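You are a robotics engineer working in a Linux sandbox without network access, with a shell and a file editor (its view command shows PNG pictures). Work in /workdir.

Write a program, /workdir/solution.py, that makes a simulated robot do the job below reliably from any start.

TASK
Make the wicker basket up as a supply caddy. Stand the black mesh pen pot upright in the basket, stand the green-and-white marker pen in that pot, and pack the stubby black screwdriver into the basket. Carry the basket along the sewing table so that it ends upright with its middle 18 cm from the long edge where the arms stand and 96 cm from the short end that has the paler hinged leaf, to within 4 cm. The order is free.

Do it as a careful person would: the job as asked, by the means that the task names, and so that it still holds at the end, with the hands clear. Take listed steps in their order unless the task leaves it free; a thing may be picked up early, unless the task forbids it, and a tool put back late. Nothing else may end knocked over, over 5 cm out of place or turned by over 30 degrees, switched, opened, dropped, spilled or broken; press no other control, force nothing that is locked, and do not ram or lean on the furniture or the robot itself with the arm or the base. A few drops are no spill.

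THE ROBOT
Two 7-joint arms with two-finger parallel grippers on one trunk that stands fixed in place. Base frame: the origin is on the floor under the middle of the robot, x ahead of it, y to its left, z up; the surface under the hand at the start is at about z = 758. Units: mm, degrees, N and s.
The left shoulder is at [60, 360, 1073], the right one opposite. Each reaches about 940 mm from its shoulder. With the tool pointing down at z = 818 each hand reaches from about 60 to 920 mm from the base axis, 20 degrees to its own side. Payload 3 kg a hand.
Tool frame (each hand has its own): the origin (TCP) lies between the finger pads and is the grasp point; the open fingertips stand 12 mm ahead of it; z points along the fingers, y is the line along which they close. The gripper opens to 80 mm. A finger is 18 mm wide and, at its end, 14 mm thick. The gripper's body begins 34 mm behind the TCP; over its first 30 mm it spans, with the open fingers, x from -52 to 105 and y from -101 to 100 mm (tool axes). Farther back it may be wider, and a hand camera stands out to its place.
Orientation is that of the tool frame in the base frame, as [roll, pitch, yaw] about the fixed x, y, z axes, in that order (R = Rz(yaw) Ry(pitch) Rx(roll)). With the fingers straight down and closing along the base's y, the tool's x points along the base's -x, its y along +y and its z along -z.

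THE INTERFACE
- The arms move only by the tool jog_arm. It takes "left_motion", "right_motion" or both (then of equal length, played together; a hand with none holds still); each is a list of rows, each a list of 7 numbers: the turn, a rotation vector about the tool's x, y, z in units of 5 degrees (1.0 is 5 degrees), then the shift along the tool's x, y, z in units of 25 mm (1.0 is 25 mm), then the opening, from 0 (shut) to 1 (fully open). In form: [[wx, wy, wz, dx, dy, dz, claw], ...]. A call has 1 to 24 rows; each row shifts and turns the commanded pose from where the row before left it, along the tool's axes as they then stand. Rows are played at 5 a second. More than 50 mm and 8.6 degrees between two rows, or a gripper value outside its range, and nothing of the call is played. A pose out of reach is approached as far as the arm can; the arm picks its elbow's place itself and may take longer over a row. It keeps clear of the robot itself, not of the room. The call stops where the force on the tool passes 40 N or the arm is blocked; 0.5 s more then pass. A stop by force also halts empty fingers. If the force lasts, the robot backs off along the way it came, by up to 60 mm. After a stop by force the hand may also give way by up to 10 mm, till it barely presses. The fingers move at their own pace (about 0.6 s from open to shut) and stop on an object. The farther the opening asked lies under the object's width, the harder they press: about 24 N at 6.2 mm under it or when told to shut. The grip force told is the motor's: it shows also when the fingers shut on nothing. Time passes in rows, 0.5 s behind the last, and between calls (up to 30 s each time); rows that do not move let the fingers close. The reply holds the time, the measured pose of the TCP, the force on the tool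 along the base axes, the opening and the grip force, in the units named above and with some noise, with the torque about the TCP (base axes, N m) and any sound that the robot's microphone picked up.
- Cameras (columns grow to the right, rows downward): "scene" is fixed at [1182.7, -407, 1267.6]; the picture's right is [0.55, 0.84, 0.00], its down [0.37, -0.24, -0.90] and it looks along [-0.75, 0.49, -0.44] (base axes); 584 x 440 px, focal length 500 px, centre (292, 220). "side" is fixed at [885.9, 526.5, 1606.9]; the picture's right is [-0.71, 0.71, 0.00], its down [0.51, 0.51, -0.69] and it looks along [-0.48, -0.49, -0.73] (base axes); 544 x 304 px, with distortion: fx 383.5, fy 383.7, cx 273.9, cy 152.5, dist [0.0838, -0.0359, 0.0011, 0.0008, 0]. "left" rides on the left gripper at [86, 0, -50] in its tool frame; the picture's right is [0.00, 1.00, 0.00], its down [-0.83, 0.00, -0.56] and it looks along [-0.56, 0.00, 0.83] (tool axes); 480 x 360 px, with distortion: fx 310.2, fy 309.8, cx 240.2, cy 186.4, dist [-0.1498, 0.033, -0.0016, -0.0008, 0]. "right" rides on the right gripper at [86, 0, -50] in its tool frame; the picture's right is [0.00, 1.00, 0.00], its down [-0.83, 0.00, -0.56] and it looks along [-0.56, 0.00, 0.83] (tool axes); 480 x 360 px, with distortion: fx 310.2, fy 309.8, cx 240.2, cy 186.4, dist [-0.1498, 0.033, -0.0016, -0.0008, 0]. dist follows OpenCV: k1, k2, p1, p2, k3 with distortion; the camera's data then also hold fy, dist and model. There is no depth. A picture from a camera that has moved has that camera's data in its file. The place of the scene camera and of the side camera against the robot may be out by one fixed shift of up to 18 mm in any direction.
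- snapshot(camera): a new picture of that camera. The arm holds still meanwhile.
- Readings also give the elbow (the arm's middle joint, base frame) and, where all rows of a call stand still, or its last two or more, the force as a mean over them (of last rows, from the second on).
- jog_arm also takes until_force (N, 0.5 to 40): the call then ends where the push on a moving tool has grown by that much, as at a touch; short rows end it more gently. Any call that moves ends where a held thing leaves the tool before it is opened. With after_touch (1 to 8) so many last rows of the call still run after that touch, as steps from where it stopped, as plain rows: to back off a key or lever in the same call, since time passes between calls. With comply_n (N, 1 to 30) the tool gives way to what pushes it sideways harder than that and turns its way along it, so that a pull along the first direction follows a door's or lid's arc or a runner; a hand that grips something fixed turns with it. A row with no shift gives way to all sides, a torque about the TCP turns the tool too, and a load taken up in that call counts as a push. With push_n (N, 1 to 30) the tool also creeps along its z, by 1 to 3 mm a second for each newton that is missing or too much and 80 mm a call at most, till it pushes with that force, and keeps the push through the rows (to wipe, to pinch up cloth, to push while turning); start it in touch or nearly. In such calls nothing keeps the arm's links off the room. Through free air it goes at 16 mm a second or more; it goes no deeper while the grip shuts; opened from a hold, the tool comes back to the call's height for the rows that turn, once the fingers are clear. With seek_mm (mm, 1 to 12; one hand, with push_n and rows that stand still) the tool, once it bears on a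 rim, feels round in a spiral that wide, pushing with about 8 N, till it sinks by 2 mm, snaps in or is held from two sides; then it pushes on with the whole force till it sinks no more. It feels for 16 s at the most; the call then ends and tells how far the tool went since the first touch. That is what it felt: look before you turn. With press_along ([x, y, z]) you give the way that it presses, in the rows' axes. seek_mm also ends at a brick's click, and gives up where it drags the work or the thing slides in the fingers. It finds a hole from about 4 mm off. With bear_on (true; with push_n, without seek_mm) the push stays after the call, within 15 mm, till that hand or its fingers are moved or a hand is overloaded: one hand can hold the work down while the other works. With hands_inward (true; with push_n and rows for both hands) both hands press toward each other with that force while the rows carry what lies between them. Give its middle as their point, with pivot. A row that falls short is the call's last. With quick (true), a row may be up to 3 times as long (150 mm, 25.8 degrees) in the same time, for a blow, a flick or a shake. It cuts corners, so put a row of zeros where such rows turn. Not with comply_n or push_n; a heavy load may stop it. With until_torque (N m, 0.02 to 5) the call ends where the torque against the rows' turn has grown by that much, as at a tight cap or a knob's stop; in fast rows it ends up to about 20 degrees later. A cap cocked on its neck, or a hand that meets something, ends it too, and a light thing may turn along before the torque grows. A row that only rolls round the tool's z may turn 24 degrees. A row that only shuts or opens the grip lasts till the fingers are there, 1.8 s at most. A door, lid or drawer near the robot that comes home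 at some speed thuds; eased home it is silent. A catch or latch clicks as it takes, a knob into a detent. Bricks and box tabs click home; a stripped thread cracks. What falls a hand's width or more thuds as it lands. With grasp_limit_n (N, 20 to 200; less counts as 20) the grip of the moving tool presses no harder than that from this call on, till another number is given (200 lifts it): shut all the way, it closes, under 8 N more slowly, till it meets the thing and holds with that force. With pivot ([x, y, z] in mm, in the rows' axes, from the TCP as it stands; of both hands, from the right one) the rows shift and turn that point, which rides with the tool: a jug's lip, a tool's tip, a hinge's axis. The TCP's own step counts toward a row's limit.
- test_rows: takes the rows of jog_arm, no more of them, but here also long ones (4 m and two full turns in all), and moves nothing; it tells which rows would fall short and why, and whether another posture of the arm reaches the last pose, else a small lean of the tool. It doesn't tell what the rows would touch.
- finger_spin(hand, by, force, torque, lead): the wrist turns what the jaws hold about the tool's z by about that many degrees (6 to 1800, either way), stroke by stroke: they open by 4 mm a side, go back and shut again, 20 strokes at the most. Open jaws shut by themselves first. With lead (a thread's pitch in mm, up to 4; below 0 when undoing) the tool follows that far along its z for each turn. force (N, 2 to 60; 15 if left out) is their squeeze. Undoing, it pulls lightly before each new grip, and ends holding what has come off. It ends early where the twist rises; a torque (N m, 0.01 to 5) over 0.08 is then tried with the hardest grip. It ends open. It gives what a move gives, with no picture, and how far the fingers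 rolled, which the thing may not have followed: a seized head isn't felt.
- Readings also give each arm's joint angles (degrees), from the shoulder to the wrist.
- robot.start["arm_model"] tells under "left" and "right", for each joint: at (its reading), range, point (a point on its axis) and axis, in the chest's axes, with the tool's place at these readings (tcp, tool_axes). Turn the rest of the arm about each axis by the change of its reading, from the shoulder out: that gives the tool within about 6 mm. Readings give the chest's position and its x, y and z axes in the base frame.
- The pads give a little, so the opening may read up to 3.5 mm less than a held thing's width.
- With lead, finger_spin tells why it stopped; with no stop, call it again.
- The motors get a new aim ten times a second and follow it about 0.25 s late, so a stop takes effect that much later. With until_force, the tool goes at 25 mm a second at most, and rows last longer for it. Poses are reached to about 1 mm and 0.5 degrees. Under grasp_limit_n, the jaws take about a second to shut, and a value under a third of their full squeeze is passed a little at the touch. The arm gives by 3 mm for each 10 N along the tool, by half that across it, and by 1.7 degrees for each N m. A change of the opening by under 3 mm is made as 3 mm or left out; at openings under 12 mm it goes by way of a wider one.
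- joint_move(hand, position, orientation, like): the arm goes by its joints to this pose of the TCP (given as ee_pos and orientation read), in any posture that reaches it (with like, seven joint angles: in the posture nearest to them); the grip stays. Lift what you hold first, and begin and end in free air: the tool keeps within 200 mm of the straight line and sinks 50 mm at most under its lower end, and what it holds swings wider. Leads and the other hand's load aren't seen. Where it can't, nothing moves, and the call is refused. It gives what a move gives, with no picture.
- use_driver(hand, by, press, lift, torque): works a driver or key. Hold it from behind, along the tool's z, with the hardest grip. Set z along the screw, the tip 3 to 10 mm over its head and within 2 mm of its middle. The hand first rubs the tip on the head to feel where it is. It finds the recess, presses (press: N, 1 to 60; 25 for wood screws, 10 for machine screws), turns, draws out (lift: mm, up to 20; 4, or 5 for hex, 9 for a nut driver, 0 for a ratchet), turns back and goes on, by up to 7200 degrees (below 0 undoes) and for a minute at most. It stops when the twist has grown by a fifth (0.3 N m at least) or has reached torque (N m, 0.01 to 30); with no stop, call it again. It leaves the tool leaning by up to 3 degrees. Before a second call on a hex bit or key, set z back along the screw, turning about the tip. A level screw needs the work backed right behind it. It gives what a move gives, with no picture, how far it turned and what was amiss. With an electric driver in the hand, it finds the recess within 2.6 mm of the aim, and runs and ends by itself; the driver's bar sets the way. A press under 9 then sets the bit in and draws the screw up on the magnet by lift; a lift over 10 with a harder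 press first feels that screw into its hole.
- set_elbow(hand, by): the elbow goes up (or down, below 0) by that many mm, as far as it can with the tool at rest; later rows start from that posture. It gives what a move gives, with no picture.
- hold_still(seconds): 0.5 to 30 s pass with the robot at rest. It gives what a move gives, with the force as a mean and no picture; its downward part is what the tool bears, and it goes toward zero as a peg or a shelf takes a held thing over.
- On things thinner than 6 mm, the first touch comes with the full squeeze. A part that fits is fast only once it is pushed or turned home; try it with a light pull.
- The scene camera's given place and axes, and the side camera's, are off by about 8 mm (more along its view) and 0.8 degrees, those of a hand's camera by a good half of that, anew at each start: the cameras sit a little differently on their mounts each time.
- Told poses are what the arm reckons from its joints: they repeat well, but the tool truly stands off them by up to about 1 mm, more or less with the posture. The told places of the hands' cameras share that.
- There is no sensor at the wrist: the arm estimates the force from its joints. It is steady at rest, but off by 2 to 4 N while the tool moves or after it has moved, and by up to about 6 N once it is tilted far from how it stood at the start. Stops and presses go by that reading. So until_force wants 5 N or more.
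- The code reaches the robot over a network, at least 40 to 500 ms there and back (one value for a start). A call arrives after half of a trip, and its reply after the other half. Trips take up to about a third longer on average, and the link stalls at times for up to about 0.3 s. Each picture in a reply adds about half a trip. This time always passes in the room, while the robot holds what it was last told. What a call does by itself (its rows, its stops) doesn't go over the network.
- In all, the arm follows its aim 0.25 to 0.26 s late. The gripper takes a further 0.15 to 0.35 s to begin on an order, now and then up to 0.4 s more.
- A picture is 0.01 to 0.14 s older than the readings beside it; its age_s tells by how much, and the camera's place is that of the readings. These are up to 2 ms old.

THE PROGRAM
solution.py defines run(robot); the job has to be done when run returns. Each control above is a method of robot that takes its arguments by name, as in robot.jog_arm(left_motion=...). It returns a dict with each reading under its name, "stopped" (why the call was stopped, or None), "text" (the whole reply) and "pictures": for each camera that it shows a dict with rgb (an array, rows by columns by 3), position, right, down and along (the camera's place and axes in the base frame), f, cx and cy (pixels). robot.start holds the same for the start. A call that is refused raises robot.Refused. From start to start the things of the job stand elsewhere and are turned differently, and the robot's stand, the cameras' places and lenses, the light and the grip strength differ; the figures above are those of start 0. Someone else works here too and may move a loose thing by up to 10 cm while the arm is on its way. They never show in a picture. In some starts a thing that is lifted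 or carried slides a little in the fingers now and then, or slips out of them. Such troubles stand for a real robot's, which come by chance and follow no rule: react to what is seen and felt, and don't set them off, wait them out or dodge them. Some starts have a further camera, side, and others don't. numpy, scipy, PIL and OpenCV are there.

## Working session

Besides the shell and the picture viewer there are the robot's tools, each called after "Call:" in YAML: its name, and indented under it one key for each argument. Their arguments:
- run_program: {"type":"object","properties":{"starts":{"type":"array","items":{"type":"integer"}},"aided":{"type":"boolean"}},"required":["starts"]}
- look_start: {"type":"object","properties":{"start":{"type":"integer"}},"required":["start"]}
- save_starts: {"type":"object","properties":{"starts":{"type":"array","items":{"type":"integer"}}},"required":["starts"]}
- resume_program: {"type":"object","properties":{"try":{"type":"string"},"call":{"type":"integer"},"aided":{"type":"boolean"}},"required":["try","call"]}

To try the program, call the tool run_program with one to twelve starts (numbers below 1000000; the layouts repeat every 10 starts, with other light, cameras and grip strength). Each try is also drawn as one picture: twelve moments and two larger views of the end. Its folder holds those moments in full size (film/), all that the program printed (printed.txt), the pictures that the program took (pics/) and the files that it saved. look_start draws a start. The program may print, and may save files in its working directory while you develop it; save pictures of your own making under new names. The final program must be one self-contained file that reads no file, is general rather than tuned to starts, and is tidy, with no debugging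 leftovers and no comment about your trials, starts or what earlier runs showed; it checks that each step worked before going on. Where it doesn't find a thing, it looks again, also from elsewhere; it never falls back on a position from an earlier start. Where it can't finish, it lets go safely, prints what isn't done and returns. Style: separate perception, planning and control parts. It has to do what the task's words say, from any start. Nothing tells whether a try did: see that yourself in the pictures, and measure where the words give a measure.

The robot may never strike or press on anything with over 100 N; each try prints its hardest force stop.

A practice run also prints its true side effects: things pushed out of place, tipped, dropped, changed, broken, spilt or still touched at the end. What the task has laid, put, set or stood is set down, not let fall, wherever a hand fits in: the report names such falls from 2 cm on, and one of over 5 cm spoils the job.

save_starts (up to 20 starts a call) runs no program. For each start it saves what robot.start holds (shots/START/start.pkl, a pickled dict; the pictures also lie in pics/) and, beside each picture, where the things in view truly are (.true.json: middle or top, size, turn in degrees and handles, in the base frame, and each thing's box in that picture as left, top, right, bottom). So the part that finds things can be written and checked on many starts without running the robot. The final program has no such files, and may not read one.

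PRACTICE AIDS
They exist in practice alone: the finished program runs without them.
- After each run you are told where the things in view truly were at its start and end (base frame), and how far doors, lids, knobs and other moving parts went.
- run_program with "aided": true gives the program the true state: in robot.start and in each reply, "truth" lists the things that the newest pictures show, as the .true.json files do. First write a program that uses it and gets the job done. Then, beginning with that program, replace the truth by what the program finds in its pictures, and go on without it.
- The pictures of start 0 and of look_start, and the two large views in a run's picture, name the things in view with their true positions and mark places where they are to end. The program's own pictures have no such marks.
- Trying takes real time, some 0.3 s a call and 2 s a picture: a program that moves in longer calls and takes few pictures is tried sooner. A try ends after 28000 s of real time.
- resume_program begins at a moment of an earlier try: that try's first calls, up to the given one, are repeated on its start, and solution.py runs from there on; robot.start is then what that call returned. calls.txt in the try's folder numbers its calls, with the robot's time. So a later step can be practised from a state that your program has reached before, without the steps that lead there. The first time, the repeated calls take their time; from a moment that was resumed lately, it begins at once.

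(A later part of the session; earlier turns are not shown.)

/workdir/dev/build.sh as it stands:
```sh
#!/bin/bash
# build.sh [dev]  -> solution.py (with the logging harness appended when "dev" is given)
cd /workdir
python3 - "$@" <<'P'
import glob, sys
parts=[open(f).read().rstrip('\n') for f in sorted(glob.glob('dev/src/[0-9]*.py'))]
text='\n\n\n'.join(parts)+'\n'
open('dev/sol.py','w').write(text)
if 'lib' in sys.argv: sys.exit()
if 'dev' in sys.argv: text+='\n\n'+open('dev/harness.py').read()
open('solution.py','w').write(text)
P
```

```bash
cd /workdir; sed -n 231,600p dev/src/20_planning.py
```

```text
    for group in [*([other] for other in others), others]:
        if plan_any_grasp(scene.minus(*group), kind):
            for other in group:
                if grasps := plan_any_grasp(scene, other):
                    return other, grasps
    return None


def plan_correction(scene, before, option):
    """The same grasp on the thing as it lies now, or None if that takes more than a small step."""
    thing = scene.things[before.kind]
    pose = moved_with(option.pose, before, thing)
    small = length(pose[:3] - option.pose[:3]) < 25 and thing.axis @ before.axis > np.cos(np.radians(15))
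    room = scene.room_for_hand(pose, OPENING[thing.seen_from(pose).grip], touched=thing.kind)
    return replace(option, pose=pose) if small and room > 1 else None


def plan_packing(scene, hand, load):
    """Ways to set the screwdriver or the pot on the basket's floor."""
    basket = scene.things[BASKET]
    if load.kind == DRIVER:
        along, across, headings = grid([-DRIVER_OFF_MIDDLE, 0, DRIVER_OFF_MIDDLE], np.arange(-40, 41, 8),
                                       heading_of(basket.axis) + np.arange(-90, 631, 180)).T
        liking = 1.5 * np.abs(along)
    else:
        along, across, headings = grid(np.arange(-80, 81, 8), [-32, -16, 0, 16, 32], HEADINGS[::2]).T
        liking = -0.35 * np.hypot(along, across) - 0.02 * np.abs(headings - 180)
    points = (basket.origin + np.outer(along, basket.axis) + np.outer(across, np.cross(UP, basket.axis))
              + UP * (BASKET_FLOOR + RESTING_HEIGHT[load.kind]))
    poses = holding(load, points, headings)
    room = np.minimum(scene.room_for_hand(poses, RELEASE[load.kind]), scene.room_for_load(poses, load))
    return ranked(scene, hand, poses, room, liking - 0.02 * length(points - SHOULDER[hand]))


def plan_standing(scene, hand, load):
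    """Ways to lower the marker into the pot, so that it comes to lean where no hand will have to be."""
    floor = scene.things[POT].origin + UP * POT_FLOOR
    depth, play = POT_HEIGHT - POT_FLOOR, POT_RADIUS - POT_WALL - CAP_RADIUS
    headings, leans = grid(HEADINGS, [8, 12, 16, 20]).T
    sway = depth / 2 * np.tan(np.radians(leans))
    feet = floor + unit(headings) * sway[:, None]
    rising = normalised(UP * depth - 2 * unit(headings) * sway[:, None])
    poses = holding(load, feet + rising * MARKER_HALF, headings, leans - 90)
    room = np.minimum(scene.room_for_hand(poses, RELEASE[MARKER], touched=POT), play - sway + 3)

    def room_to_carry(heading):
        leaning = normalised(UP * depth - unit(heading) * (play + 12))
        later = scene.plus(Thing(MARKER, floor + unit(heading) * 12 + leaning * MARKER_HALF, leaning))
        carries = plan_carry(later, later.things[BASKET])
        return carries[0].merit if carries else -40.0

    prospects = {heading: room_to_carry(heading) for heading in set(headings % 360)}
    return ranked(scene, hand, poses, room, [0.5 * prospects[heading % 360] for heading in headings], rising)


def plan_putting_down(scene, hand, load, near):
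    """Ways to set a held thing on a free part of the table, where a hand can take it again with ease."""
    from_edge, from_end, headings = grid([120, 160, 200], np.arange(150, TABLE_LENGTH - 150, 50), HEADINGS[::2]).T
    points = scene.table.place(from_edge, from_end) + UP * RESTING_HEIGHT[load.grip]
    poses = holding(load, points, headings)
    inside_edge = scene.table.coordinates(placed_spheres(load.spheres(), poses))[0].min(axis=-1)
    room = np.min([scene.room_for_hand(poses, FULL_OPENING), scene.room_for_load(poses, load), inside_edge - 60], axis=0)
    room[scene.things[BASKET].covers(points)] = 0
    liking = 0.5 * np.minimum(scene.distance(points + UP * 40) - 160, 0) - 0.03 * length(points - near)
    if load.grip == STRADDLED_POT:     # its mouth is to face the arm
        return ranked(scene, hand, poses, room, liking + 30 * (tool_axes(poses) @ load.axis) @ unit(180 + 45 * SIDE[hand]))
    return ranked(scene, hand, poses, room, liking - 0.05 * np.abs(headings - 180))


def moved_with(poses, before, after):
    """Where tool poses go that ride with a thing from one place to another."""
    turn = wrapped(heading_of(after.axis) - heading_of(before.axis))
    poses = np.array(poses, float)
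    poses[..., :3] = after.origin + (poses[..., :3] - before.origin) @ Rotation.from_euler("z", turn, degrees=True).as_matrix().T
    poses[..., 3] += turn
    return poses


def carry_routes(poses, before, after):
    """Waypoints in step for the two hands, so that they keep their distance while the basket turns."""
    turn = wrapped(heading_of(after.axis) - heading_of(before.axis))
    count = int(max(length(after.origin - before.origin) / 8, abs(turn) / 1.5, 1)) + 1
    shares = (1 - np.cos(np.linspace(0, np.pi, count + 1)[1:])) / 2
    places = [replace(before, origin=before.origin + (after.origin - before.origin) * share,
                      axis=unit(heading_of(before.axis) + turn * share)) for share in shares]
    return {hand: [moved_with(pose, before, place) for place in places] for hand, pose in poses.items()}


@dataclass(frozen=True, eq=False)
class Carry:
    """Where each hand takes the basket's rim, and where the basket goes."""
    grips: dict
    target: Thing
    merit: float


def plan_carry(scene, target):
    """Ways to carry the basket there, with the hands on opposite points of its rim."""
    if any(target.covers(thing.spheres()[:, :3], 10).any() for thing in scene.loose()):
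        return []
    basket = scene.things[BASKET]
    arrived = scene.with_basket_at(target)
    frame = np.stack([basket.axis, np.cross(UP, basket.axis)])
    holds = ([((RIM_GRIP_AT[0], offset), 0, offset) for offset in (0, -25, 25, -50, 50)]
             + [((offset, RIM_GRIP_AT[1]), 90, 40 + abs(offset) / 4) for offset in (-70, 70, -95, 95)])
    carries = []
    for place, facing, awkward in holds:
        offset, outward = np.array(place) @ frame, heading_of(basket.axis) + facing
        way = 1 if unit(outward)[1] > 0 else -1
        grips = {}
        for hand in HANDS:
            end = way * SIDE[hand]
            turns, laps = grid([-90, 90], [-360, 0, 360, 720]).T
            poses = posed(at_height(basket.origin + end * offset, RIM_GRIP_Z), outward + 90 - 90 * end + turns + laps,
                          0.0, np.sign(turns) * WALL_FLARE)
            later = moved_with(poses, basket, target)
            fitting = (reach_margin(hand, poses) > 0) & (reach_margin(hand, later) > 0)
            poses, later = poses[fitting], later[fitting]
            if len(poses):
                room = np.minimum(scene.room_for_hand(poses, OPENING[BASKET], touched=BASKET),
                                  arrived.room_for_hand(later, OPENING[BASKET], touched=BASKET))
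                grips[hand] = ranked(scene, hand, poses, room, ease(hand, later) - 0.01 * np.abs(poses[:, 3] - 180))
        if all(grips.get(hand) for hand in HANDS):
            best = {hand: grips[hand][0] for hand in HANDS}
            carries.append(Carry(best, target, min(option.merit for option in best.values()) - 0.1 * abs(awkward)))
    return best_first(carries)


def plan_making_room(scene, kind, grasps):
    """A short carry of the basket after which a hand fits at the thing with one of those grasps, or None."""
    basket = scene.things[BASKET]
    loose = np.vstack([thing.spheres() for thing in scene.loose()])

    def gap(shift, lift):
        spheres = loose[loose[:, 2] + loose[:, 3] > TABLE_Z + lift]
        return (box_distance(basket.level_coordinates(spheres[:, :3] - shift), BASKET_RIM) - spheres[:, 3]).min(initial=np.inf)

    shifts = at_height(grid(np.arange(-60, 61, 30), np.arange(-240, 241, 40)), 0.0)
    best = None
    for shift in shifts[np.argsort(length(shifts))][1:]:
        target = replace(basket, origin=basket.origin + shift)
        depth = np.abs(np.stack([target.axis, np.cross(UP, target.axis)]) @ scene.table.inward) @ BASKET_FOOT
        on_table = depth < scene.table.coordinates(target.origin)[0] < MACHINE_FROM - 115 - depth
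        gaps = [gap(shift * part, CARRY_LIFT) for part in np.linspace(0, 1, 5)]
        if not (on_table and min(gaps) > min(gaps[0], 15) - 2 and gap(shift, 0) > 20):
            continue
        arrived = scene.with_basket_at(target)
        options = plan_grasp(arrived, kind, grasps)
        carries = plan_carry(scene, target) if options else []
        if carries:
            room = arrived.room_for_hand(options[0].pose, OPENING[kind] + 30, touched=kind)
            merit = options[0].merit + min(room, ROOM_AMPLE) + carries[0].merit - 0.1 * length(shift)
            best = max(best or (merit, target), (merit, target), key=lambda entry: entry[0])


def plan_goal(scene, view):
    """The basket at its goal: square to the table, and a little aside where that keeps it off other things."""
    basket, table = scene.things[BASKET], scene.table
    heading = heading_of(basket.axis) - wrapped(heading_of(basket.axis) - heading_of(table.inward), 90)
    shifts = grid(*[np.arange(-16, 17, 4)] * 2)
    shifts = shifts[length(shifts) <= 17]
    middles = table.place(*(shifts + GOAL).T)
    around = grid(np.arange(-180, 181, 4), np.arange(-130, 131, 4))
    weights = ramp(box_distance(around, BASKET_FOOT), 22, 2)
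    points = middles[:, None] + around @ np.stack([unit(heading), unit(heading + 90)])
    clutter = ramp(clutter_at(view, points), 0.5, 0.9) * (table.coordinates(points)[0] > 10)
    return Thing(BASKET, middles[(clutter @ weights + 0.6 * length(shifts)).argmin()], unit(heading))


def interpolated(start, waypoints, step, turn):
    """Poses from the start through the waypoints, at most so far (mm) and so much turned (degrees) apart."""
    poses = [np.asarray(start, float)]
    for waypoint in waypoints:
        change = waypoint - poses[-1]
        count = int(np.ceil(max(length(change[:3]) / step, length(change[3:]) / turn, 1e-6)))
        poses.extend(np.linspace(poses[-1], waypoint, count + 1)[1:])
    return np.array(poses)


def plan_routes(scene, hand, start, end, load):
    """Lists of waypoints between two poses in free air, the lowest and most direct first."""
    def room(poses):
        gaps = np.minimum(scene.room_for_hand(poses, OPENING[load.grip] if load else FULL_OPENING), scene.room_for_arm(hand, poses))
        return np.minimum(gaps, scene.room_for_load(poses, load)) if load else gaps

    wanted = min(ROOM_AMPLE, room(np.array([start, end])).min() - 2)
    twist = abs(end[3] - start[3])
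    routes = []
    for z in np.arange(min(start[2], end[2]), TABLE_Z + 380, 30):
        first, last = (np.r_[pose[:2], max(pose[2], z), pose[3:]] for pose in (start, end))
        middle = (first + last) / 2
        middle[:2] += (SHOULDER[hand][:2] + [430, -100 * SIDE[hand]] - middle[:2]) * min(twist / 300, 0.6)
        middle[4:] *= 0.3
        for detour, waypoints in ((0, [first, last, end]), (40, [first, middle, last, end])):
            poses = interpolated(start, waypoints, 20, 10)
            strain = max(20 - reach_margin(hand, poses).min(), 0)
            routes.append((z + detour + 4 * strain + 100 * max(wanted - room(poses).min(), 0), waypoints))
    return [waypoints for _, waypoints in sorted(routes + [(np.inf, [end])], key=lambda route: route[0])]
```

```bash
cd /workdir; cat dev/src/30_control.py
```

```text
# ======================================================================================
# Control: poses become rows for the arms; the replies are checked
# ======================================================================================

TRAVEL_STEP, LOADED_STEP, FEELING_STEP, TOUCHING_STEP = 36.0, 24.0, 5.0, 2.5     # mm a row
TURN_STEP, MOST_ROWS = 7.0, 24
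TOUCH_FORCE = 6.0
HELD_WIDTH = {DRIVER: (24.0, 42.0), POT: (1.2, 10.0), STRADDLED_POT: (60.0, 79.5), MARKER: (12.0, 23.0), BASKET: (3.0, 22.0)}


def rows_through(poses, opening):
    """The rows of jog_arm that lead through the poses."""
    axes = tool_axes(poses)
    turns = Rotation.from_matrix(np.swapaxes(axes[:-1], 1, 2) @ axes[1:]).as_rotvec(degrees=True)
    shifts = np.einsum("nij,ni->nj", axes[:-1], np.diff(poses[:, :3], axis=0))
    return np.c_[turns / 5, shifts / 25, np.full(len(turns), opening / FULL_OPENING)].tolist()


class Rig:
    """The two arms with their grippers and cameras."""

    def __init__(self, robot):
        self.robot = robot
        self.readings = dict(robot.start)
        self.asked = {hand: FULL_OPENING for hand in HANDS}
        self.loads = {}        # hand -> what it holds, in its tool frame
        self.tints = {hand: wood_tint(robot.start["pictures"][hand]["rgb"]) for hand in HANDS}
        self.camera_shifts = {hand: [] for hand in HANDS}      # as found in each of its first pictures

    def pose(self, hand):
        """The measured pose; the last joint tells how many times the heading has gone round."""
        position = np.array(self.readings[f"{hand}_ee_pos"], float)
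        roll, pitch, yaw = self.readings[f"{hand}_orientation"]
        about = heading_of(position - SHOULDER[hand]) + 180 + SIDE[hand] * self.readings[f"{hand}_joint angles"][6]
        return np.r_[position, about + wrapped(yaw - about), -pitch, wrapped(roll - 180)]

    def opening(self, hand):
        return self.readings[f"{hand}_opening"]

    def has_lost_load(self, hand):
        return self.opening(hand) < HELD_WIDTH[self.loads[hand].grip][0]

    def spheres(self, hand):
        """Rows of centre and radius for the hand's body and its forearm, in the base frame."""
        pose = self.pose(hand)
        wrist = pose[:3] - WRIST_BEHIND * tool_axes(pose)[:, 2]
        forearm = np.linspace(wrist, self.readings[f"{hand}_elbow"], 7)
        return np.vstack([np.c_[placed_spheres(HAND_BODY, pose), HAND_BODY[:, 3]], np.c_[forearm, np.full(len(forearm), 70.0)]])

    def view(self, hand, fresh=True):
        """A picture from the hand's camera, with the camera's place corrected and the robot masked out."""
        if fresh:
            self.readings.update(self.robot.snapshot(camera=hand))
        picture, pose, opening = self.readings["pictures"][hand], self.pose(hand), self.opening(hand)
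        shifts = self.camera_shifts[hand]
        if len(shifts) < 5 and hand not in self.loads:
            shifts.append(find_camera_shift(View(picture, self.tints[hand]), pose, opening))
        fingers = finger_spheres(opening)
        own = np.c_[placed_spheres(fingers, pose), fingers[:, 3] + 2.5]
        return View(picture, self.tints[hand], tool_axes(pose) @ np.median(shifts, axis=0),
                    np.vstack([own, self.spheres(OTHER[hand]) + [0, 0, 0, 8]]))

    def reaches(self, hand, waypoints):
        """Whether the robot itself expects the hand to get through the waypoints."""
        poses = interpolated(self.pose(hand), waypoints, 150, 40)
        picks = np.unique(np.linspace(0, len(poses) - 1, MOST_ROWS + 1).round().astype(int))
        try:
            verdict = self.robot.test_rows(**{f"{hand}_motion": rows_through(poses[picks], self.asked[hand])})
        except self.robot.Refused:
            return False
        return not any("fall short" in key for key in verdict)

    def play(self, rows, **options):
        """Play each hand's rows together; returns why they were stopped, or None."""
        count = max(len(sequence) for sequence in rows.values())
        padded = {hand: sequence + [[0.0] * 6 + sequence[-1][6:]] * (count - len(sequence)) for hand, sequence in rows.items()}
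        for first in range(0, count, MOST_ROWS):
            try:
                reply = self.robot.jog_arm(**{f"{hand}_motion": sequence[first:first + MOST_ROWS]
                                              for hand, sequence in padded.items()}, **options)
            except self.robot.Refused as refusal:
                raise Setback(f"a move was refused: {refusal}") from refusal
            self.readings.update(reply)
            if reply["stopped"]:
                return reply["stopped"]
        return None

    def follow(self, routes, step, **options):
        """Move the hands through their waypoints; returns why they were stopped, or None."""
        stopped = self.play({hand: rows_through(interpolated(self.pose(hand), waypoints, step, TURN_STEP), self.asked[hand])
                             for hand, waypoints in routes.items()}, **options)
        for hand, load in self.loads.items():
            if self.has_lost_load(hand):
                raise Setback(f"the {load.kind} has left the {hand} hand")
        return stopped

    def move(self, routes, step=None, **options):
        """Move through free air, and make sure that the hands have arrived."""
        step = step or (LOADED_STEP if any(hand in self.loads for hand in routes) else TRAVEL_STEP)
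        stopped = self.follow(routes, step, **options)
        if stopped:
            raise Obstruction(f"a move was stopped: {stopped}")
        for hand, waypoints in routes.items():
            miss = self.pose(hand) - waypoints[-1]
            if length(miss[:3]) > 10 or length(miss[3:]) > 5:
                raise Obstruction(f"the {hand} hand fell short of its aim")

    def creep(self, routes):
        """Move slowly near things, and give up at any touch."""
        self.move(routes, FEELING_STEP, until_force=TOUCH_FORCE + 2)

    def feel(self, routes):
        """Move gently until something is touched; returns whether it was."""
        return self.follow(routes, TOUCHING_STEP, until_force=TOUCH_FORCE) is not None

    def set_opening(self, hands, opening):
        for hand in hands:
            self.asked[hand] = opening
            self.loads.pop(hand, None)
        self.play({hand: [[0.0] * 6 + [opening / FULL_OPENING]] for hand in hands})

    def grip(self, hands, thing):
        """Shut the fingers on the thing and make sure that they hold something of its width."""
        self.set_opening(hands, 0.0)
        loads = {hand: thing.seen_from(self.pose(hand)) for hand in hands}
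        for hand, load in loads.items():
            narrowest, widest = HELD_WIDTH[load.grip]
            askew = abs(load.axis[1]) if load.kind in RODS else 0.0
            if not narrowest <= self.opening(hand) <= widest + 35 * askew:
                raise Obstruction(f"the {hand} hand has missed the {thing.kind}")
        self.loads.update(loads)
```

```bash
cd /workdir; cat dev/src/40_task.py
```

```text
# ======================================================================================
# The job: looking, and the steps that put perception, planning and control together
# ======================================================================================

SURVEY_SPOTS = [((560, 560), (560, -400)), ((540, 250), (540, -680)), ((480, 760), (560, -120))]   # left and right camera
SURVEY_Z, SURVEY_PITCH = 1250.0, 25.0
RESTING = {hand: np.array([400.0, 560.0 * SIDE[hand], 1100.0, 180.0, 0.0, 0.0]) for hand in HANDS}
WAITING = {hand: np.array([620.0, 500.0 * SIDE[hand], 1000.0]) for hand in HANDS}      # with a load: over the table
HOVERS = {DRIVER: (125.0, 50.0), MARKER: (125.0, 50.0), POT: (110.0, 50.0), BASKET: (150.0, 55.0)}
LOOK_DISTANCE = {BASKET: 420.0, POT: 330.0, DRIVER: 300.0, MARKER: 300.0}
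NEARBY = 130.0                 # a thing is first looked for this far round its last place
SAME_PLACE = 20.0
EARLY_TOUCH = {DRIVER: 30.0, POT: 15.0, MARKER: 17.0}      # a load may hang this much lower than it was taken
CLEAR_Z, LOADED_CLEAR_Z = TABLE_Z + 135.0, TABLE_Z + 235.0     # a hand this high is above everything
MOST_TRIES, MOST_STEPS = 9, 40     # for one thing, and in all
STEPS = {DRIVER: "pack the screwdriver into the basket", POT: "stand the pen pot in the basket",
         MARKER: "stand the marker in the pot", BASKET: "carry the basket to its place"}


class Job:
    def __init__(self, robot):
        self.rig = Rig(robot)
        self.scene = None
        self.doubts = set()    # things that may no longer be where the scene has them
        self.tries = Counter()
        self.aim = None        # the pose that a hand last set out to work at
        self.shunned = []      # such poses that could not be reached

    # ---- Getting about ----

    def travel(self, hand, pose, onward=()):
        """Take the hand to the pose if it can get there and through the onward poses; returns whether it went."""
        start = self.rig.pose(hand)
        for route in plan_routes(self.scene, hand, start, pose, self.rig.loads.get(hand))[:3]:
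            if arm_gap(hand, interpolated(start, [*route, *onward], 40, 20), self.rig.spheres(OTHER[hand])).min() < 30:
                self.rest(OTHER[hand])
            if self.rig.reaches(hand, [*route, *onward]):
                if hand not in self.rig.loads:
                    self.rig.asked[hand] = FULL_OPENING
                self.rig.move({hand: route})
                return True
        return False

    def rest(self, hand):
        """Take the hand out of the way, to its own side."""
        start, load = self.rig.pose(hand), self.rig.loads.get(hand)
        end = np.r_[WAITING[hand], 180.0, start[4:]] if load else RESTING[hand]
        if length(start - end) > 10:
            self.rig.move({hand: plan_routes(self.scene, hand, start, end, load)[0]})

    def try_to_approach(self, options, distance):
        """Go to that distance from the best option that is within reach, and return it, or None."""
        for option in best_first(shunning(options, self.shunned))[:12]:
            self.aim = option.pose
            if self.travel(option.hand, option.backed_off(distance), [option.pose] if distance else []):
                return option
        return None

    def approach(self, options, distance):
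        option = self.try_to_approach(options, distance)
        if not option:
            raise Setback("no pose that has room is within reach")
        return option

    def free_hands(self):
        return [hand for hand in HANDS if hand not in self.rig.loads]

    # ---- Looking ----

    def look_at(self, point, distance, along=None):
        """A view of the point by a free hand, or None if no hand gets there."""
        options = [replace(option, merit=option.merit - 0.02 * length(option.pose[:3] - self.rig.pose(hand)[:3]))
                   for hand in self.free_hands()
                   for option in plan_look(self.scene, hand, point, distance, self.rig.pose(hand)[3], along)]
        option = self.try_to_approach(best_first(options), 0)
        return option and self.rig.view(option.hand)

    def surveys(self):
        """Views of the whole table from high up, a few at a time."""
        for spots in SURVEY_SPOTS:
            routes = {}
            for hand in self.free_hands():
                pose = np.r_[spots[HANDS.index(hand)], SURVEY_Z, 180.0, SURVEY_PITCH, 0.0]
                start = self.rig.pose(hand)
                routes[hand] = [shifted(start, UP * max(1060 - start[2], 0)), shifted(pose, -tool_axes(pose) @ CAMERA_AT)]
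            self.rig.follow(routes, TRAVEL_STEP)
            yield [self.rig.view(hand) for hand in routes]

    def get_bearings(self):
        """Find the table and the basket, and note where the small things seem to be."""
        views = [self.rig.view(hand, fresh=False) for hand in HANDS]
        for more in self.surveys():
            views += more
            table = find_table(views[2:])
            basket = table and max((find_basket(view, table.spots(20), ALL_ROUND) for view in views), key=sureness)
            if basket and sureness(basket) > 0:
                break
        else:
            raise Setback("the table's corner or the basket is nowhere to be seen")
        self.scene = Scene(table, {BASKET: basket})
        self.doubts = {BASKET}
        for kind in (POT, DRIVER, MARKER):
            thing = max((find_thing(view, kind, table.spots(7), self.scene.things) for view in views), key=sureness)
            if sureness(thing) > 0:
                self.scene = self.scene.plus(thing)
            else:
                self.doubts.add(kind)

    def sight(self, view, kind, around=None):
        """Look for the thing in the view, near its last place; if it is there, put it into the scene."""
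        if around is None and kind not in self.scene.things:
            return False
        known = self.scene.things.get(kind)
        thing = find_near(view, kind, known.origin if around is None else around, NEARBY, self.scene.table, self.scene.things)
        as_expected = known and displacement(known, thing) < SAME_PLACE / 2 and known.axis @ thing.axis > 0.95
        if sureness(thing) <= (LIKELY if as_expected else 0) or (kind == BASKET and not view.shows(thing.origin)):
            return False
        self.scene = self.scene.with_basket_at(thing) if kind == BASKET else self.scene.plus(thing)
        return True

    def locate(self, kind):
        """Find the thing close up: where it was, else anywhere on the table. Returns the view that shows it, or None."""
        def hints():
            basket = self.scene.things[BASKET]
            if kind in self.scene.things:
                yield self.scene.things[kind].origin, LOOK_DISTANCE[kind]
                yield self.scene.things[kind].origin, LOOK_DISTANCE[kind] + 100
            for views in self.surveys():
                guesses = [find_thing(view, kind, self.scene.table.spots(7), self.scene.things) for view in views]
                yield from ((guess.origin, LOOK_DISTANCE[kind]) for guess in sorted(guesses, key=sureness, reverse=True)
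                            if sureness(guess) > LIKELY)
            for along, across in ((0, 0), (0, 1), (0, -1), (1, 0), (-1, 0)):
                yield basket.origin + BASKET_RIM * [along, across] @ [basket.axis, np.cross(UP, basket.axis)], LOOK_DISTANCE[kind]

        for point, distance in hints():
            view = self.look_at(at_height(point, TABLE_Z), distance)
            guess = view and kind == POT and find_near(view, kind, point, NEARBY, self.scene.table, self.scene.things)
            if guess and not guess.upright and sureness(guess) > LIKELY:       # from above, its two ends look alike
                point = guess.origin + guess.axis * POT_HEIGHT / 2
                view = self.look_at(point, distance - 80, along=heading_of(guess.axis))
            if view and self.sight(view, kind, point):
                return view
        return None

    def review(self):
        """Find again whatever may have moved; a small thing that is not found is left out of the scene."""
        view = None
        for hand in self.rig.loads:
            self.rest(hand)
        for kind in (BASKET, POT, DRIVER, MARKER):
            if kind in self.doubts - {load.kind for load in self.rig.loads.values()} and not (view and self.sight(view, kind)):
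                view = self.locate(kind)
                if not view and kind == BASKET:
                    raise Setback("the basket is nowhere to be seen")
                if not view:
                    self.scene = self.scene.minus(kind)
            self.doubts.discard(kind)

    def watch(self, hand):
        """Have the hand stand by with the basket in its camera's sight."""
        options = plan_watch(self.scene, hand)
        if not any(length(option.pose - self.rig.pose(hand)) < 40 for option in options):
            busy = self.rig.spheres(OTHER[hand])
            self.try_to_approach([option for option in options
                                  if not self.rig.loads or arm_gap(hand, option.pose, busy) > 30], 0)

    def undisturbed(self, hand, kinds):
        """Whether the other hand's camera shows the things, and a marker in this hand, as they were noted.
        What has moved is noted anew."""
        view, before, load = self.rig.view(OTHER[hand]), self.scene, self.rig.loads[hand]
        for kind in kinds:
            if self.sight(view, kind) and displacement(before.things[kind], self.scene.things[kind]) > SAME_PLACE:
                return False
            self.scene = before
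        if load.kind == MARKER:
            seated = find_held_marker(view, self.rig.pose(hand), load)
            if seated.score > SURE["held marker"] and seated.axis @ load.axis < np.cos(np.radians(6)):
                self.rig.loads[hand] = seated
                return False
        return True

    # ---- Steps ----

    def pick_up(self, kind, options):
        """Take the thing in one of these ways, following it with the hand's camera on the way down. Returns the hand."""
        self.doubts.add(kind)
        high, low = HOVERS[kind]
        option = self.approach(options, high)
        hand = option.hand
        self.rig.set_opening([hand], OPENING[self.scene.things[kind].seen_from(option.pose).grip])
        for distance, next_distance in ((high, low), (low, 0.0)):
            before = self.scene.things[kind]
            if not self.sight(self.rig.view(hand), kind):
                raise Setback(f"the {kind} is not where it was")
            option = plan_correction(self.scene, before, option)
            if not option:
                self.doubts.discard(kind)
                raise Setback(f"the {kind} has been moved")
            self.rig.creep({hand: [option.backed_off(distance), option.backed_off(next_distance)]})
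        self.rig.grip([hand], self.scene.things[kind])
        riding = [MARKER] if kind == POT and MARKER in self.scene.things and self.scene.things[MARKER].upright else []
        self.scene = self.scene.minus(kind, *riding)
        self.doubts.update(riding)
        width = self.rig.opening(hand)
        self.rig.creep({hand: [option.backed_off(25)]})
        if abs(self.rig.opening(hand) - width) > 2.5:
            self.set_down(option)
            raise Setback(f"the {kind} did not sit firmly in the fingers")
        self.rig.move({hand: [option.backed_off(high)]})
        return hand

    def set_down(self, option):
        """Lower the load the last of its way, till it rests; then let go and back off."""
        hand, load = option.hand, self.rig.loads[option.hand]
        self.rig.creep({hand: [option.backed_off(EARLY_TOUCH[load.kind] + 5)]})
        self.rig.feel({hand: [option.backed_off(-12)]})
        pose = self.rig.pose(hand)
        if (pose[:3] - option.pose[:3]) @ option.way_out > EARLY_TOUCH[load.kind]:
            raise Obstruction(f"the {load.kind} has met something on its way down")
        self.scene = self.scene.plus(load.carried_to(option.pose))
        self.doubts.add(load.kind)
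        self.rig.set_opening([hand], RELEASE[load.grip])
        self.rig.creep({hand: [shifted(pose, UP * 45)]})
        self.rig.move({hand: [shifted(pose, UP * 125)]})

    def put_down(self, hand):
        """Set the hand's load on a free part of the table."""
        options = plan_putting_down(self.scene, hand, self.rig.loads[hand], self.rig.pose(hand)[:3])
        self.set_down(self.approach(options, 60))

    def put_in(self, kind, grasps):
        """Take the thing to its place in the caddy, while the other hand watches that the place stays put."""
        plan, watched = (plan_standing, [BASKET, POT]) if kind == MARKER else (plan_packing, [BASKET])
        self.watch(OTHER[grasps[0].hand])
        hand = self.pick_up(kind, grasps)
        self.doubts.update(watched)
        for _ in range(4):
            option = self.approach(plan(self.scene, hand, self.rig.loads[hand]), 125)
            self.watch(OTHER[hand])
            if self.undisturbed(hand, watched):
                self.rig.creep({hand: [option.backed_off(95)]})
                if self.undisturbed(hand, watched):
                    return self.set_down(option)
                self.rig.move({hand: [option.backed_off(125)]})
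        raise Setback("things do not keep still")

    def carry(self, target):
        """Take the basket by its rim with both hands and set it down at the target."""
        self.doubts.update([BASKET], (thing.kind for thing in self.scene.contents()))
        carries = plan_carry(self.scene, target)
        if not carries:
            raise Setback("something is in the way of the basket or of the hands at its rim")
        grips, planned_for = carries[0].grips, self.scene.things[BASKET]
        high, low = HOVERS[BASKET]
        for hand in HANDS:
            self.approach([grips[hand]], high)
        self.rig.set_opening(HANDS, OPENING[BASKET])
        for next_height in (low, 0.0):
            if not rim_in_place([self.rig.view(hand) for hand in HANDS], planned_for):
                raise Setback("the basket is not where it was")
            self.rig.creep({hand: [grips[hand].backed_off(next_height)] for hand in HANDS})
        self.rig.grip(HANDS, planned_for)
        self.rig.move({hand: [shifted(self.rig.pose(hand), UP * CARRY_LIFT)] for hand in HANDS}, 6)
        self.rig.move(carry_routes({hand: self.rig.pose(hand) for hand in HANDS}, planned_for, target))
        self.lower_basket()

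    def lower_basket(self):
        """Lower each end of the basket that is held till it stands, let go and back off."""
        def down(hands):
            return {hand: [np.r_[at_height(self.rig.pose(hand), RIM_GRIP_Z - 8), self.rig.pose(hand)[3:]]] for hand in hands}

        holders = list(self.rig.loads)
        self.note_place(holders[0])
        self.rig.feel(down(holders))
        for hand in holders:
            if self.rig.pose(hand)[2] > RIM_GRIP_Z + 4:
                self.rig.feel(down([hand]))
        self.rig.set_opening(holders, RELEASE[BASKET])
        self.rig.creep({hand: [shifted(self.rig.pose(hand), UP * 45)] for hand in holders})
        self.rig.move({hand: [shifted(self.rig.pose(hand), UP * 100)] for hand in holders})

    def note_place(self, hand):
        """Put the hand's load into the scene, on the table right under where it is held."""
        thing = self.rig.loads[hand].carried_to(self.rig.pose(hand))
        thing = replace(thing, origin=at_height(thing.origin, TABLE_Z))
        self.doubts.add(thing.kind)
        if thing.kind == BASKET:
            self.scene = self.scene.with_basket_at(replace(thing, axis=unit(heading_of(thing.axis))))
        else:
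            self.scene = self.scene.plus(thing)

    def deliver(self):
        """Carry the basket to its goal, after a look at what lies there."""
        view = self.look_at(self.scene.table.place(GOAL[0] + 40, GOAL[1] + 60), 440)
        if not view:
            raise Setback("no camera gets a view of the basket's place")
        self.carry(plan_goal(self.scene, view))

    def bring_within_reach(self, kind):
        """Move what is in the way of a proper grasp of the thing, or lay the thing itself in a better place."""
        packed = [thing.kind for thing in self.scene.contents()]
        if kind == DRIVER and POT in packed and (grasps := plan_any_grasp(self.scene, POT)):
            self.put_down(self.pick_up(POT, grasps))
        elif kind in RODS and kind not in packed and (target := plan_making_room(self.scene, kind, proper_grasps)):
            self.carry(target)
        elif grasps := plan_grasp(self.scene, kind, makeshift_grasps):
            self.put_down(self.pick_up(kind, grasps))
        elif kind in packed and (unpacking := plan_unpacking(self.scene, kind)):
            self.put_down(self.pick_up(*unpacking))
        elif kind not in packed and (target := plan_making_room(self.scene, kind, makeshift_grasps)):
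            self.carry(target)
        else:
            self.tries[kind] += MOST_TRIES // 2
            self.doubts.update([BASKET, kind])
            raise Setback(f"no hand fits at the {kind}")

    def back_off(self):
        """Set the basket down if it is still held, and lift the hands off the work."""
        for hand in list(self.rig.loads):
            if self.rig.has_lost_load(hand):
                self.note_place(hand)
                del self.rig.loads[hand]
        if any(load.kind == BASKET for load in self.rig.loads.values()):
            self.lower_basket()
        for hand in HANDS:
            if hand not in self.rig.loads and self.rig.asked[hand] == 0:
                self.rig.set_opening([hand], min(self.rig.opening(hand) + 30, FULL_OPENING))
            pose = self.rig.pose(hand)
            clear = LOADED_CLEAR_Z if hand in self.rig.loads else CLEAR_Z
            if pose[2] < clear - 10:
                self.rig.follow({hand: [shifted(pose, UP * (clear - pose[2]))]}, 12)

    def withdraw(self):
        """Leave the work with empty hands; a load that found no better place is lowered where it is."""
        for hand in list(self.rig.loads):
            pose = self.rig.pose(hand)
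            with suppress(Setback):
                self.rig.feel({hand: [shifted(pose, UP * (TABLE_Z + 10 - pose[2]))]})
            self.rig.set_opening([hand], FULL_OPENING)
        for hand in HANDS if self.scene else ():
            with suppress(Setback):
                self.rest(hand)

    # ---- The whole ----

    def undone(self):
        """What is still to be done, by the scene as it was last seen, in the order of doing it."""
        if not self.scene:
            return list(STEPS)
        packed = {thing.kind: thing for thing in self.scene.contents()}
        pot, marker = packed.get(POT), packed.get(MARKER)
        off_goal = length(np.array(self.scene.table.coordinates(self.scene.things[BASKET].origin)) - GOAL)
        done = {DRIVER: DRIVER in packed, POT: pot and pot.upright,
                MARKER: pot and marker and marker.upright, BASKET: off_goal < GOAL_SLACK}
        return [kind for kind in STEPS if kind in self.doubts or not done[kind]]

    def next_thing(self):
        """The thing to deal with next, or None if all is done or given up."""
        undone = self.undone()
        if any(thing.kind == MARKER and not thing.upright for thing in self.scene.contents()):
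            undone.insert(0, MARKER)   # the other things may have to stay out till it has been fetched
        elif POT in undone and MARKER in undone:
            undone.remove(MARKER)
        return next((kind for kind in undone if self.tries[kind] < MOST_TRIES), None)

    def do_next_step(self):
        """Do the first thing that is still to be done; returns False if there is none."""
        self.back_off()
        if not self.scene:
            self.get_bearings()
        self.review()
        if self.rig.loads:
            self.put_down(*self.rig.loads)
            return True
        kind = self.next_thing()
        if not kind:
            return False
        self.tries[kind] += 1
        if kind == BASKET:
            self.deliver()
        elif kind not in self.scene.things and not self.locate(kind):
            self.tries[kind] = MOST_TRIES
            raise Setback(f"the {kind} is nowhere to be seen")
        elif not (kind == MARKER and POT in self.undone()) and (grasps := plan_grasp(self.scene, kind, proper_grasps)):
            self.put_in(kind, grasps)
        else:
            self.bring_within_reach(kind)
        return True

    def learn_from(self, setback):
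        """After an obstruction, the basket may have been moved, and the same pose is not tried first again."""
        if isinstance(setback, Obstruction) and self.aim is not None:
            self.doubts.add(BASKET)
            self.shunned.append(self.aim)


def run(robot):
    job = Job(robot)
    for _ in range(MOST_STEPS):
        try:
            if not job.do_next_step():
                break
        except Setback as setback:
            print(f"Setback: {setback}.")
            job.learn_from(setback)
    job.withdraw()
    for kind in job.undone():
        print(f"Not done: {STEPS[kind]}.")
    if not job.undone():
        print("Done: the caddy is made up and stands at its place.")
```

```bash
cd /workdir; cat dev/chaos.py dev/chaos.sh dev/dg.sh; ls runs | tail -8; dev/dg.sh 020_start33 020_start38 2>&1 | cut -c1-200 | head -90
```

```text
# ---------------- development only: drop things on purpose to practise the recovery ----------------
import random as _random
_CH = {}
LATE = False
_play = Rig.play
def _play2(s, rows, **o):
    if not _CH:
        rnd = _CH['rnd'] = _random.Random(str(s.robot.start['left_ee_pos']) + str(s.robot.start['pictures']['left']['position']))
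        _CH['plan'] = rnd.choice(CHAOS)
        _CH['left'] = list(_CH['plan']); _CH['count'] = {}
    rnd = _CH['rnd']; callers = [_sys._getframe(i).f_code.co_name for i in range(1, 8)]
    for hand in list(rows):
        load = s.loads.get(hand)
        if not load or load.kind not in _CH['left'] or s.asked[hand] != 0: continue
        n = len(rows[hand]); k = None
        if load.kind == BASKET and 'carry' in callers and 'deliver' in callers and n > 8 and 'until_force' not in o:
            k = rnd.randrange(0, n - 2); hand = rnd.choice(HANDS)
        elif load.kind != BASKET and 'travel' in callers and 'put_in' in callers and 'rest' not in callers and 'pick_up' not in callers and n > 4:
            k = max(n - 2 - rnd.randrange(0, 9), 0) if LATE else rnd.randrange(1, max(n // 2, 2))
        if k is None: continue
        _CH['left'].remove(load.kind)
        cut = {h: [list(r) for r in rows[h][:k + 2]] + [[0.0] * 7] * 4 for h in rows}
        cut[hand] = [list(r) for r in cut[hand]]
        for r in cut[hand][k:k + 3]: r[6] = min((s.opening(hand) + 14) / 80, 1)
        print('CHAOS drop', load.kind, hand, 'row', k, 'of', n)
        _play(s, cut); _play(s, {hand: [[0.0] * 7]})
        return 'the held thing left the tool'
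    return _play(s, rows, **o)
Rig.play = _play2
#!/bin/bash
# chaos.sh "[(POT,),(MARKER,BASKET)]"
cd /workdir; dev/build.sh dev; (echo "CHAOS = $1"; cat dev/chaos.py) >> solution.py
#!/bin/bash
# digest of a run's log
for r in "$@"; do echo "=== $r"; awk '$1>3 || /find_table/' /workdir/runs/$r/log.txt | grep -v '   true' | grep -v find_camera_shift | awk '!/ jog / || /STOP/' | sed 's/; the commanded pose.*//; s/the force on the tool changed by as much as was asked/touch/; s/stopped in //; s/find_thing //; s/np.float64//g; s/array//g; s/  */ /g' | cut -c1-${W:-190}; done
019_start31
019_start32
019_start34
019_start36
020_start33
020_start35
020_start37
020_start38
=== 020_start33
 3 3.5 find_table (([478., 750., 758.]), (0.16250000000000003), 'goal', ([ 660.7, -209.5, 758. ]), [660.0, -110.0, 758.0]) 0.3s
 6 20.3 v5 basket score 0.86 at [659.5 116. 758. ] hd 89 el 0 ERR [-0.5 0. ] 0 (tilt 0) 0.2s
 6 20.3 >> put_in screwdriver 
 6 20.3 >> watch left
 8 26.3 >> pick_up screwdriver 
 12 33.0 v6 screwdriver score 0.96 at [ 526.1 -153.4 774. ] hd -26 el 0 ERR [ 0.1 -1.4 0. ] -1 (tilt 0) 0.2s
 14 37.6 v7 screwdriver score 0.90 at [ 526.1 -153.4 774. ] hd -24 el 0 ERR [ 0.1 -1.4 0. ] 1 (tilt 0) 0.2s
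 20 50.2 >> watch left
 21 50.2 v8 basket score 0.73 at [659.3 116.5 758. ] hd 90 el 0 ERR [-0.7 0.5] 1 (tilt 0) 0.1s
 23 52.7 v9 basket score 0.72 at [658.8 117.8 758. ] hd 89 el 0 ERR [-1.2 1.8] 0 (tilt 0) 0.1s
 23 52.7 >> set_down [654.2 90.7 783.1 359.4 19.7 0. ]
 25 60.5 jog right 19 uf [653.9, 90.4, 783.0] [179.9, -19.9, -0.6] F [1.8, -1.1, 2.4] o 35.2 q7 -108.8 STOP row 16 (right hand): touch
 28 65.8 >> review
 28 65.8 >> locate basket
 28 65.8 >> look_at [659.5 116. 758. ] 
 31 68.6 v10 basket score 0.88 at [659.8 116.8 758. ] hd 90 el 0 ERR [-0.2 0.8] 1 (tilt 0) 0.1s
 31 68.6 v10 screwdriver score 0.84 at [650.7 91.8 782. ] hd -1 el 0 ERR [-0.3 1.8 0. ] -0 (tilt 0) 0.2s
 31 68.6 >> put_in pen pot 
 31 68.6 >> watch right
 33 73.9 >> pick_up pen pot 
 37 78.9 v11 pen pot score 0.88 at [668.1 373.5 807. ] hd 0 el 90 ERR [0.1 0.5 0. ] 0 (tilt 0) 0.2s
 39 82.5 v12 pen pot score 0.78 at [666.6 375. 807. ] hd 0 el 90 ERR [-1.4 2. 0. ] 0 (tilt 0) 0.2s
 44 90.2 PRINT CHAOS drop pen pot left row 5 of 12
 46 95.5 PRINT Setback: the pen pot has left the left hand.
 47 96.8 >> review
 47 96.8 >> locate basket
 47 96.8 >> look_at [659.8 116.8 758. ] 
 50 99.8 v13 basket score 0.88 at [659.3 115.8 758. ] hd 90 el 0 ERR [-0.7 -0.2] 1 (tilt 0) 0.2s
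 50 99.8 v13 pen pot score 0.00 at [ 0. 0. 807.] hd 0 el 90 ERR [-667. -480. 9.] 0 (tilt 90) 0.0s
 50 99.8 >> locate pen pot
 50 99.8 >> look_at [663.4 260.1 758. ] 
 53 102.4 v14 pen pot score 0.16 at [791.4 244.2 806. ] hd 28 el 0 ERR [ 124.4 -235.8 8. ] 0 (tilt 90) 0.2s
 53 102.4 v14 pen pot score 0.16 at [791.4 244.2 806. ] hd 28 el 0 ERR [ 124.4 -235.8 8. ] 0 (tilt 90) 0.2s
 53 102.4 >> look_at [663.4 260.1 758. ] 
 56 104.8 v15 pen pot score 0.00 at [ 0. 0. 807.] hd 0 el 90 ERR [-667. -480. 9.] 0 (tilt 90) 0.0s
 56 104.8 v15 pen pot score 0.00 at [ 0. 0. 807.] hd 0 el 90 ERR [-667. -480. 9.] 0 (tilt 90) 0.0s
 59 108.5 v16 pen pot score 0.56 at [667.6 480.5 798. ] hd 87 el 0 ERR [0.6 0.5 0. ] 0 (tilt 90) 1.3s
 59 108.5 v17 pen pot score 0.27 at [ 719.6 -362.1 798. ] hd 169 el 0 ERR [ 52.6 -842.1 0. ] 0 (tilt 90) 1.0s
 59 108.5 >> look_at [664.9 431.5 758. ] 
 62 113.7 v18 pen pot score 0.53 at [665.4 480.5 798. ] hd 89 el 0 ERR [-1.6 0.5 0. ] 0 (tilt 90) 0.9s
 62 113.7 >> look_at [665.4 480.5 798. ] 
 65 120.0 v19 pen pot score 0.79 at [668. 479.5 798. ] hd 89 el 0 ERR [ 1. -0.5 0. ] 0 (tilt 90) 1.7s
 65 120.0 >> bring_within_reach pen pot
 65 120.0 >> pick_up pen pot 
 70 130.7 v20 pen pot score 0.73 at [667.4 479.5 798. ] hd 90 el 0 ERR [ 0.4 -0.5 0. ] 0 (tilt 90) 2.0s
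 72 136.1 v21 pen pot score 0.75 at [667.5 479.5 798. ] hd 89 el 0 ERR [ 0.5 -0.5 0. ] 0 (tilt 90) 1.8s
 76 145.3 >> put_down left
 78 150.6 >> set_down [635.1 639. 845.1 180. -26.9 0. ]
 80 155.5 jog left 13 uf [634.8, 639.1, 845.7] [180.0, 27.0, -179.7] F [1.7, 0.6, 0.8] o 4.8 q7 -67.7 STOP row 10 (left hand): touch
 83 160.4 >> review
 83 160.4 >> locate pen pot
 83 160.4 >> look_at [638.4 600.5 758. ] 
 86 164.0 v22 pen pot score 0.80 at [636.4 604. 807. ] hd 0 el 90 ERR [-0.6 2. 0. ] 0 (tilt 0) 0.1s
 86 164.0 v22 pen pot score 0.80 at [636.4 604. 807. ] hd 0 el 90 ERR [-0.6 2. 0. ] 0 (tilt 0) 0.1s
 86 164.0 >> put_in pen pot 
 86 164.0 >> watch right
 88 168.3 >> pick_up pen pot 
 92 172.0 v23 pen pot score 0.87 at [637.4 602.5 807. ] hd 0 el 90 ERR [0.4 0.5 0. ] 0 (tilt 0) 0.2s
 94 175.6 v24 pen pot score 0.71 at [637.4 603. 807. ] hd 0 el 90 ERR [0.4 1. 0. ] 0 (tilt 0) 0.2s
100 188.6 >> watch right
101 188.6 v25 basket score 0.61 at [665. 121.3 758. ] hd 89 el 0 ERR [5. 5.3] 0 (tilt 0) 0.1s
103 191.0 v26 basket score 0.66 at [665.5 119.8 758. ] hd 89 el 0 ERR [5.5 3.8] 0 (tilt 0) 0.2s
103 191.0 >> set_down [640.9 204.5 846.8 210. 0. 0. ]
105 197.6 jog left 13 uf [641.7, 204.4, 847.8] [179.6, -0.2, -150.1] F [1.1, 0.7, -0.6] o 4.6 q7 46.5 STOP row 10 (left hand): touch
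108 202.7 >> review
108 202.7 >> locate basket
108 202.7 >> look_at [659.3 115.8 758. ] 
111 205.7 v27 basket score 0.88 at [659. 116. 758.] hd 89 el 0 ERR [-1. 0.] 0 (tilt 0) 0.2s
111 205.7 v27 pen pot score 0.86 at [658.2 173.5 815. ] hd 0 el 90 ERR [-0.8 0.5 0. ] 0 (tilt 0) 0.1s
111 205.7 >> put_in marker 
111 205.7 >> watch left
113 211.2 >> pick_up marker 
117 217.7 v28 marker score 1.00 at [ 838.8 -208.4 767. ] hd -160 el 0 ERR [-0.2 -1.4 0. ] -1 (tilt 0) 0.1s
119 221.8 v29 marker score 0.37 at [ 836.2 -275.8 767. ] hd 33 el 0 ERR [19.2 7.2 -1. ] 5 (tilt 54) 0.1s
119 221.8 PRINT Setback: the marker is not where it was.
120 223.9 >> review
120 223.9 >> locate marker
120 223.9 >> look_at [ 838.8 -208.4 758. ] 
123 226.7 v30 marker score 1.00 at [ 818.4 -283. 767. ] hd -153 el 0 ERR [ 1.4 0. -1. ] -1 (tilt 54) 0.1s
123 226.7 >> bring_within_reach marker
123 226.7 >> pick_up marker 
127 234.5 v31 marker score 0.92 at [ 819.6 -285.5 767. ] hd -150 el 0 ERR [ 2.6 -2.5 -1. ] 2 (tilt 54) 0.1s
129 238.6 v32 marker score 0.93 at [ 817.6 -285.4 767. ] hd -151 el 0 ERR [ 0.6 -2.4 -1. ] 1 (tilt 54) 0.1s
133 246.4 >> put_down right
135 249.1 >> set_down [ 680.8 -299.8 775. 180. -14.9 0. ]
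137 254.3 jog right 14 uf [681.4, -300.0, 774.9] [-179.8, 15.0, -179.7] F [0.6, -1.5, 1.1] o 15.6 q7 -4.6 STOP row 12 (right hand): touch
140 259.4 >> review
140 259.4 >> locate marker
140 259.4 >> look_at [ 681. -299.4 758. ] 
```

```bash
cd /workdir; sed -i 's/^LATE = False/LATE = True/' dev/chaos.py; dev/chaos.sh "[(POT, BASKET), (MARKER, BASKET), (MARKER,), (POT, DRIVER)]"; tail -3 solution.py
```

```text
        return 'the held thing left the tool'
    return _play(s, rows, **o)
Rig.play = _play2
```

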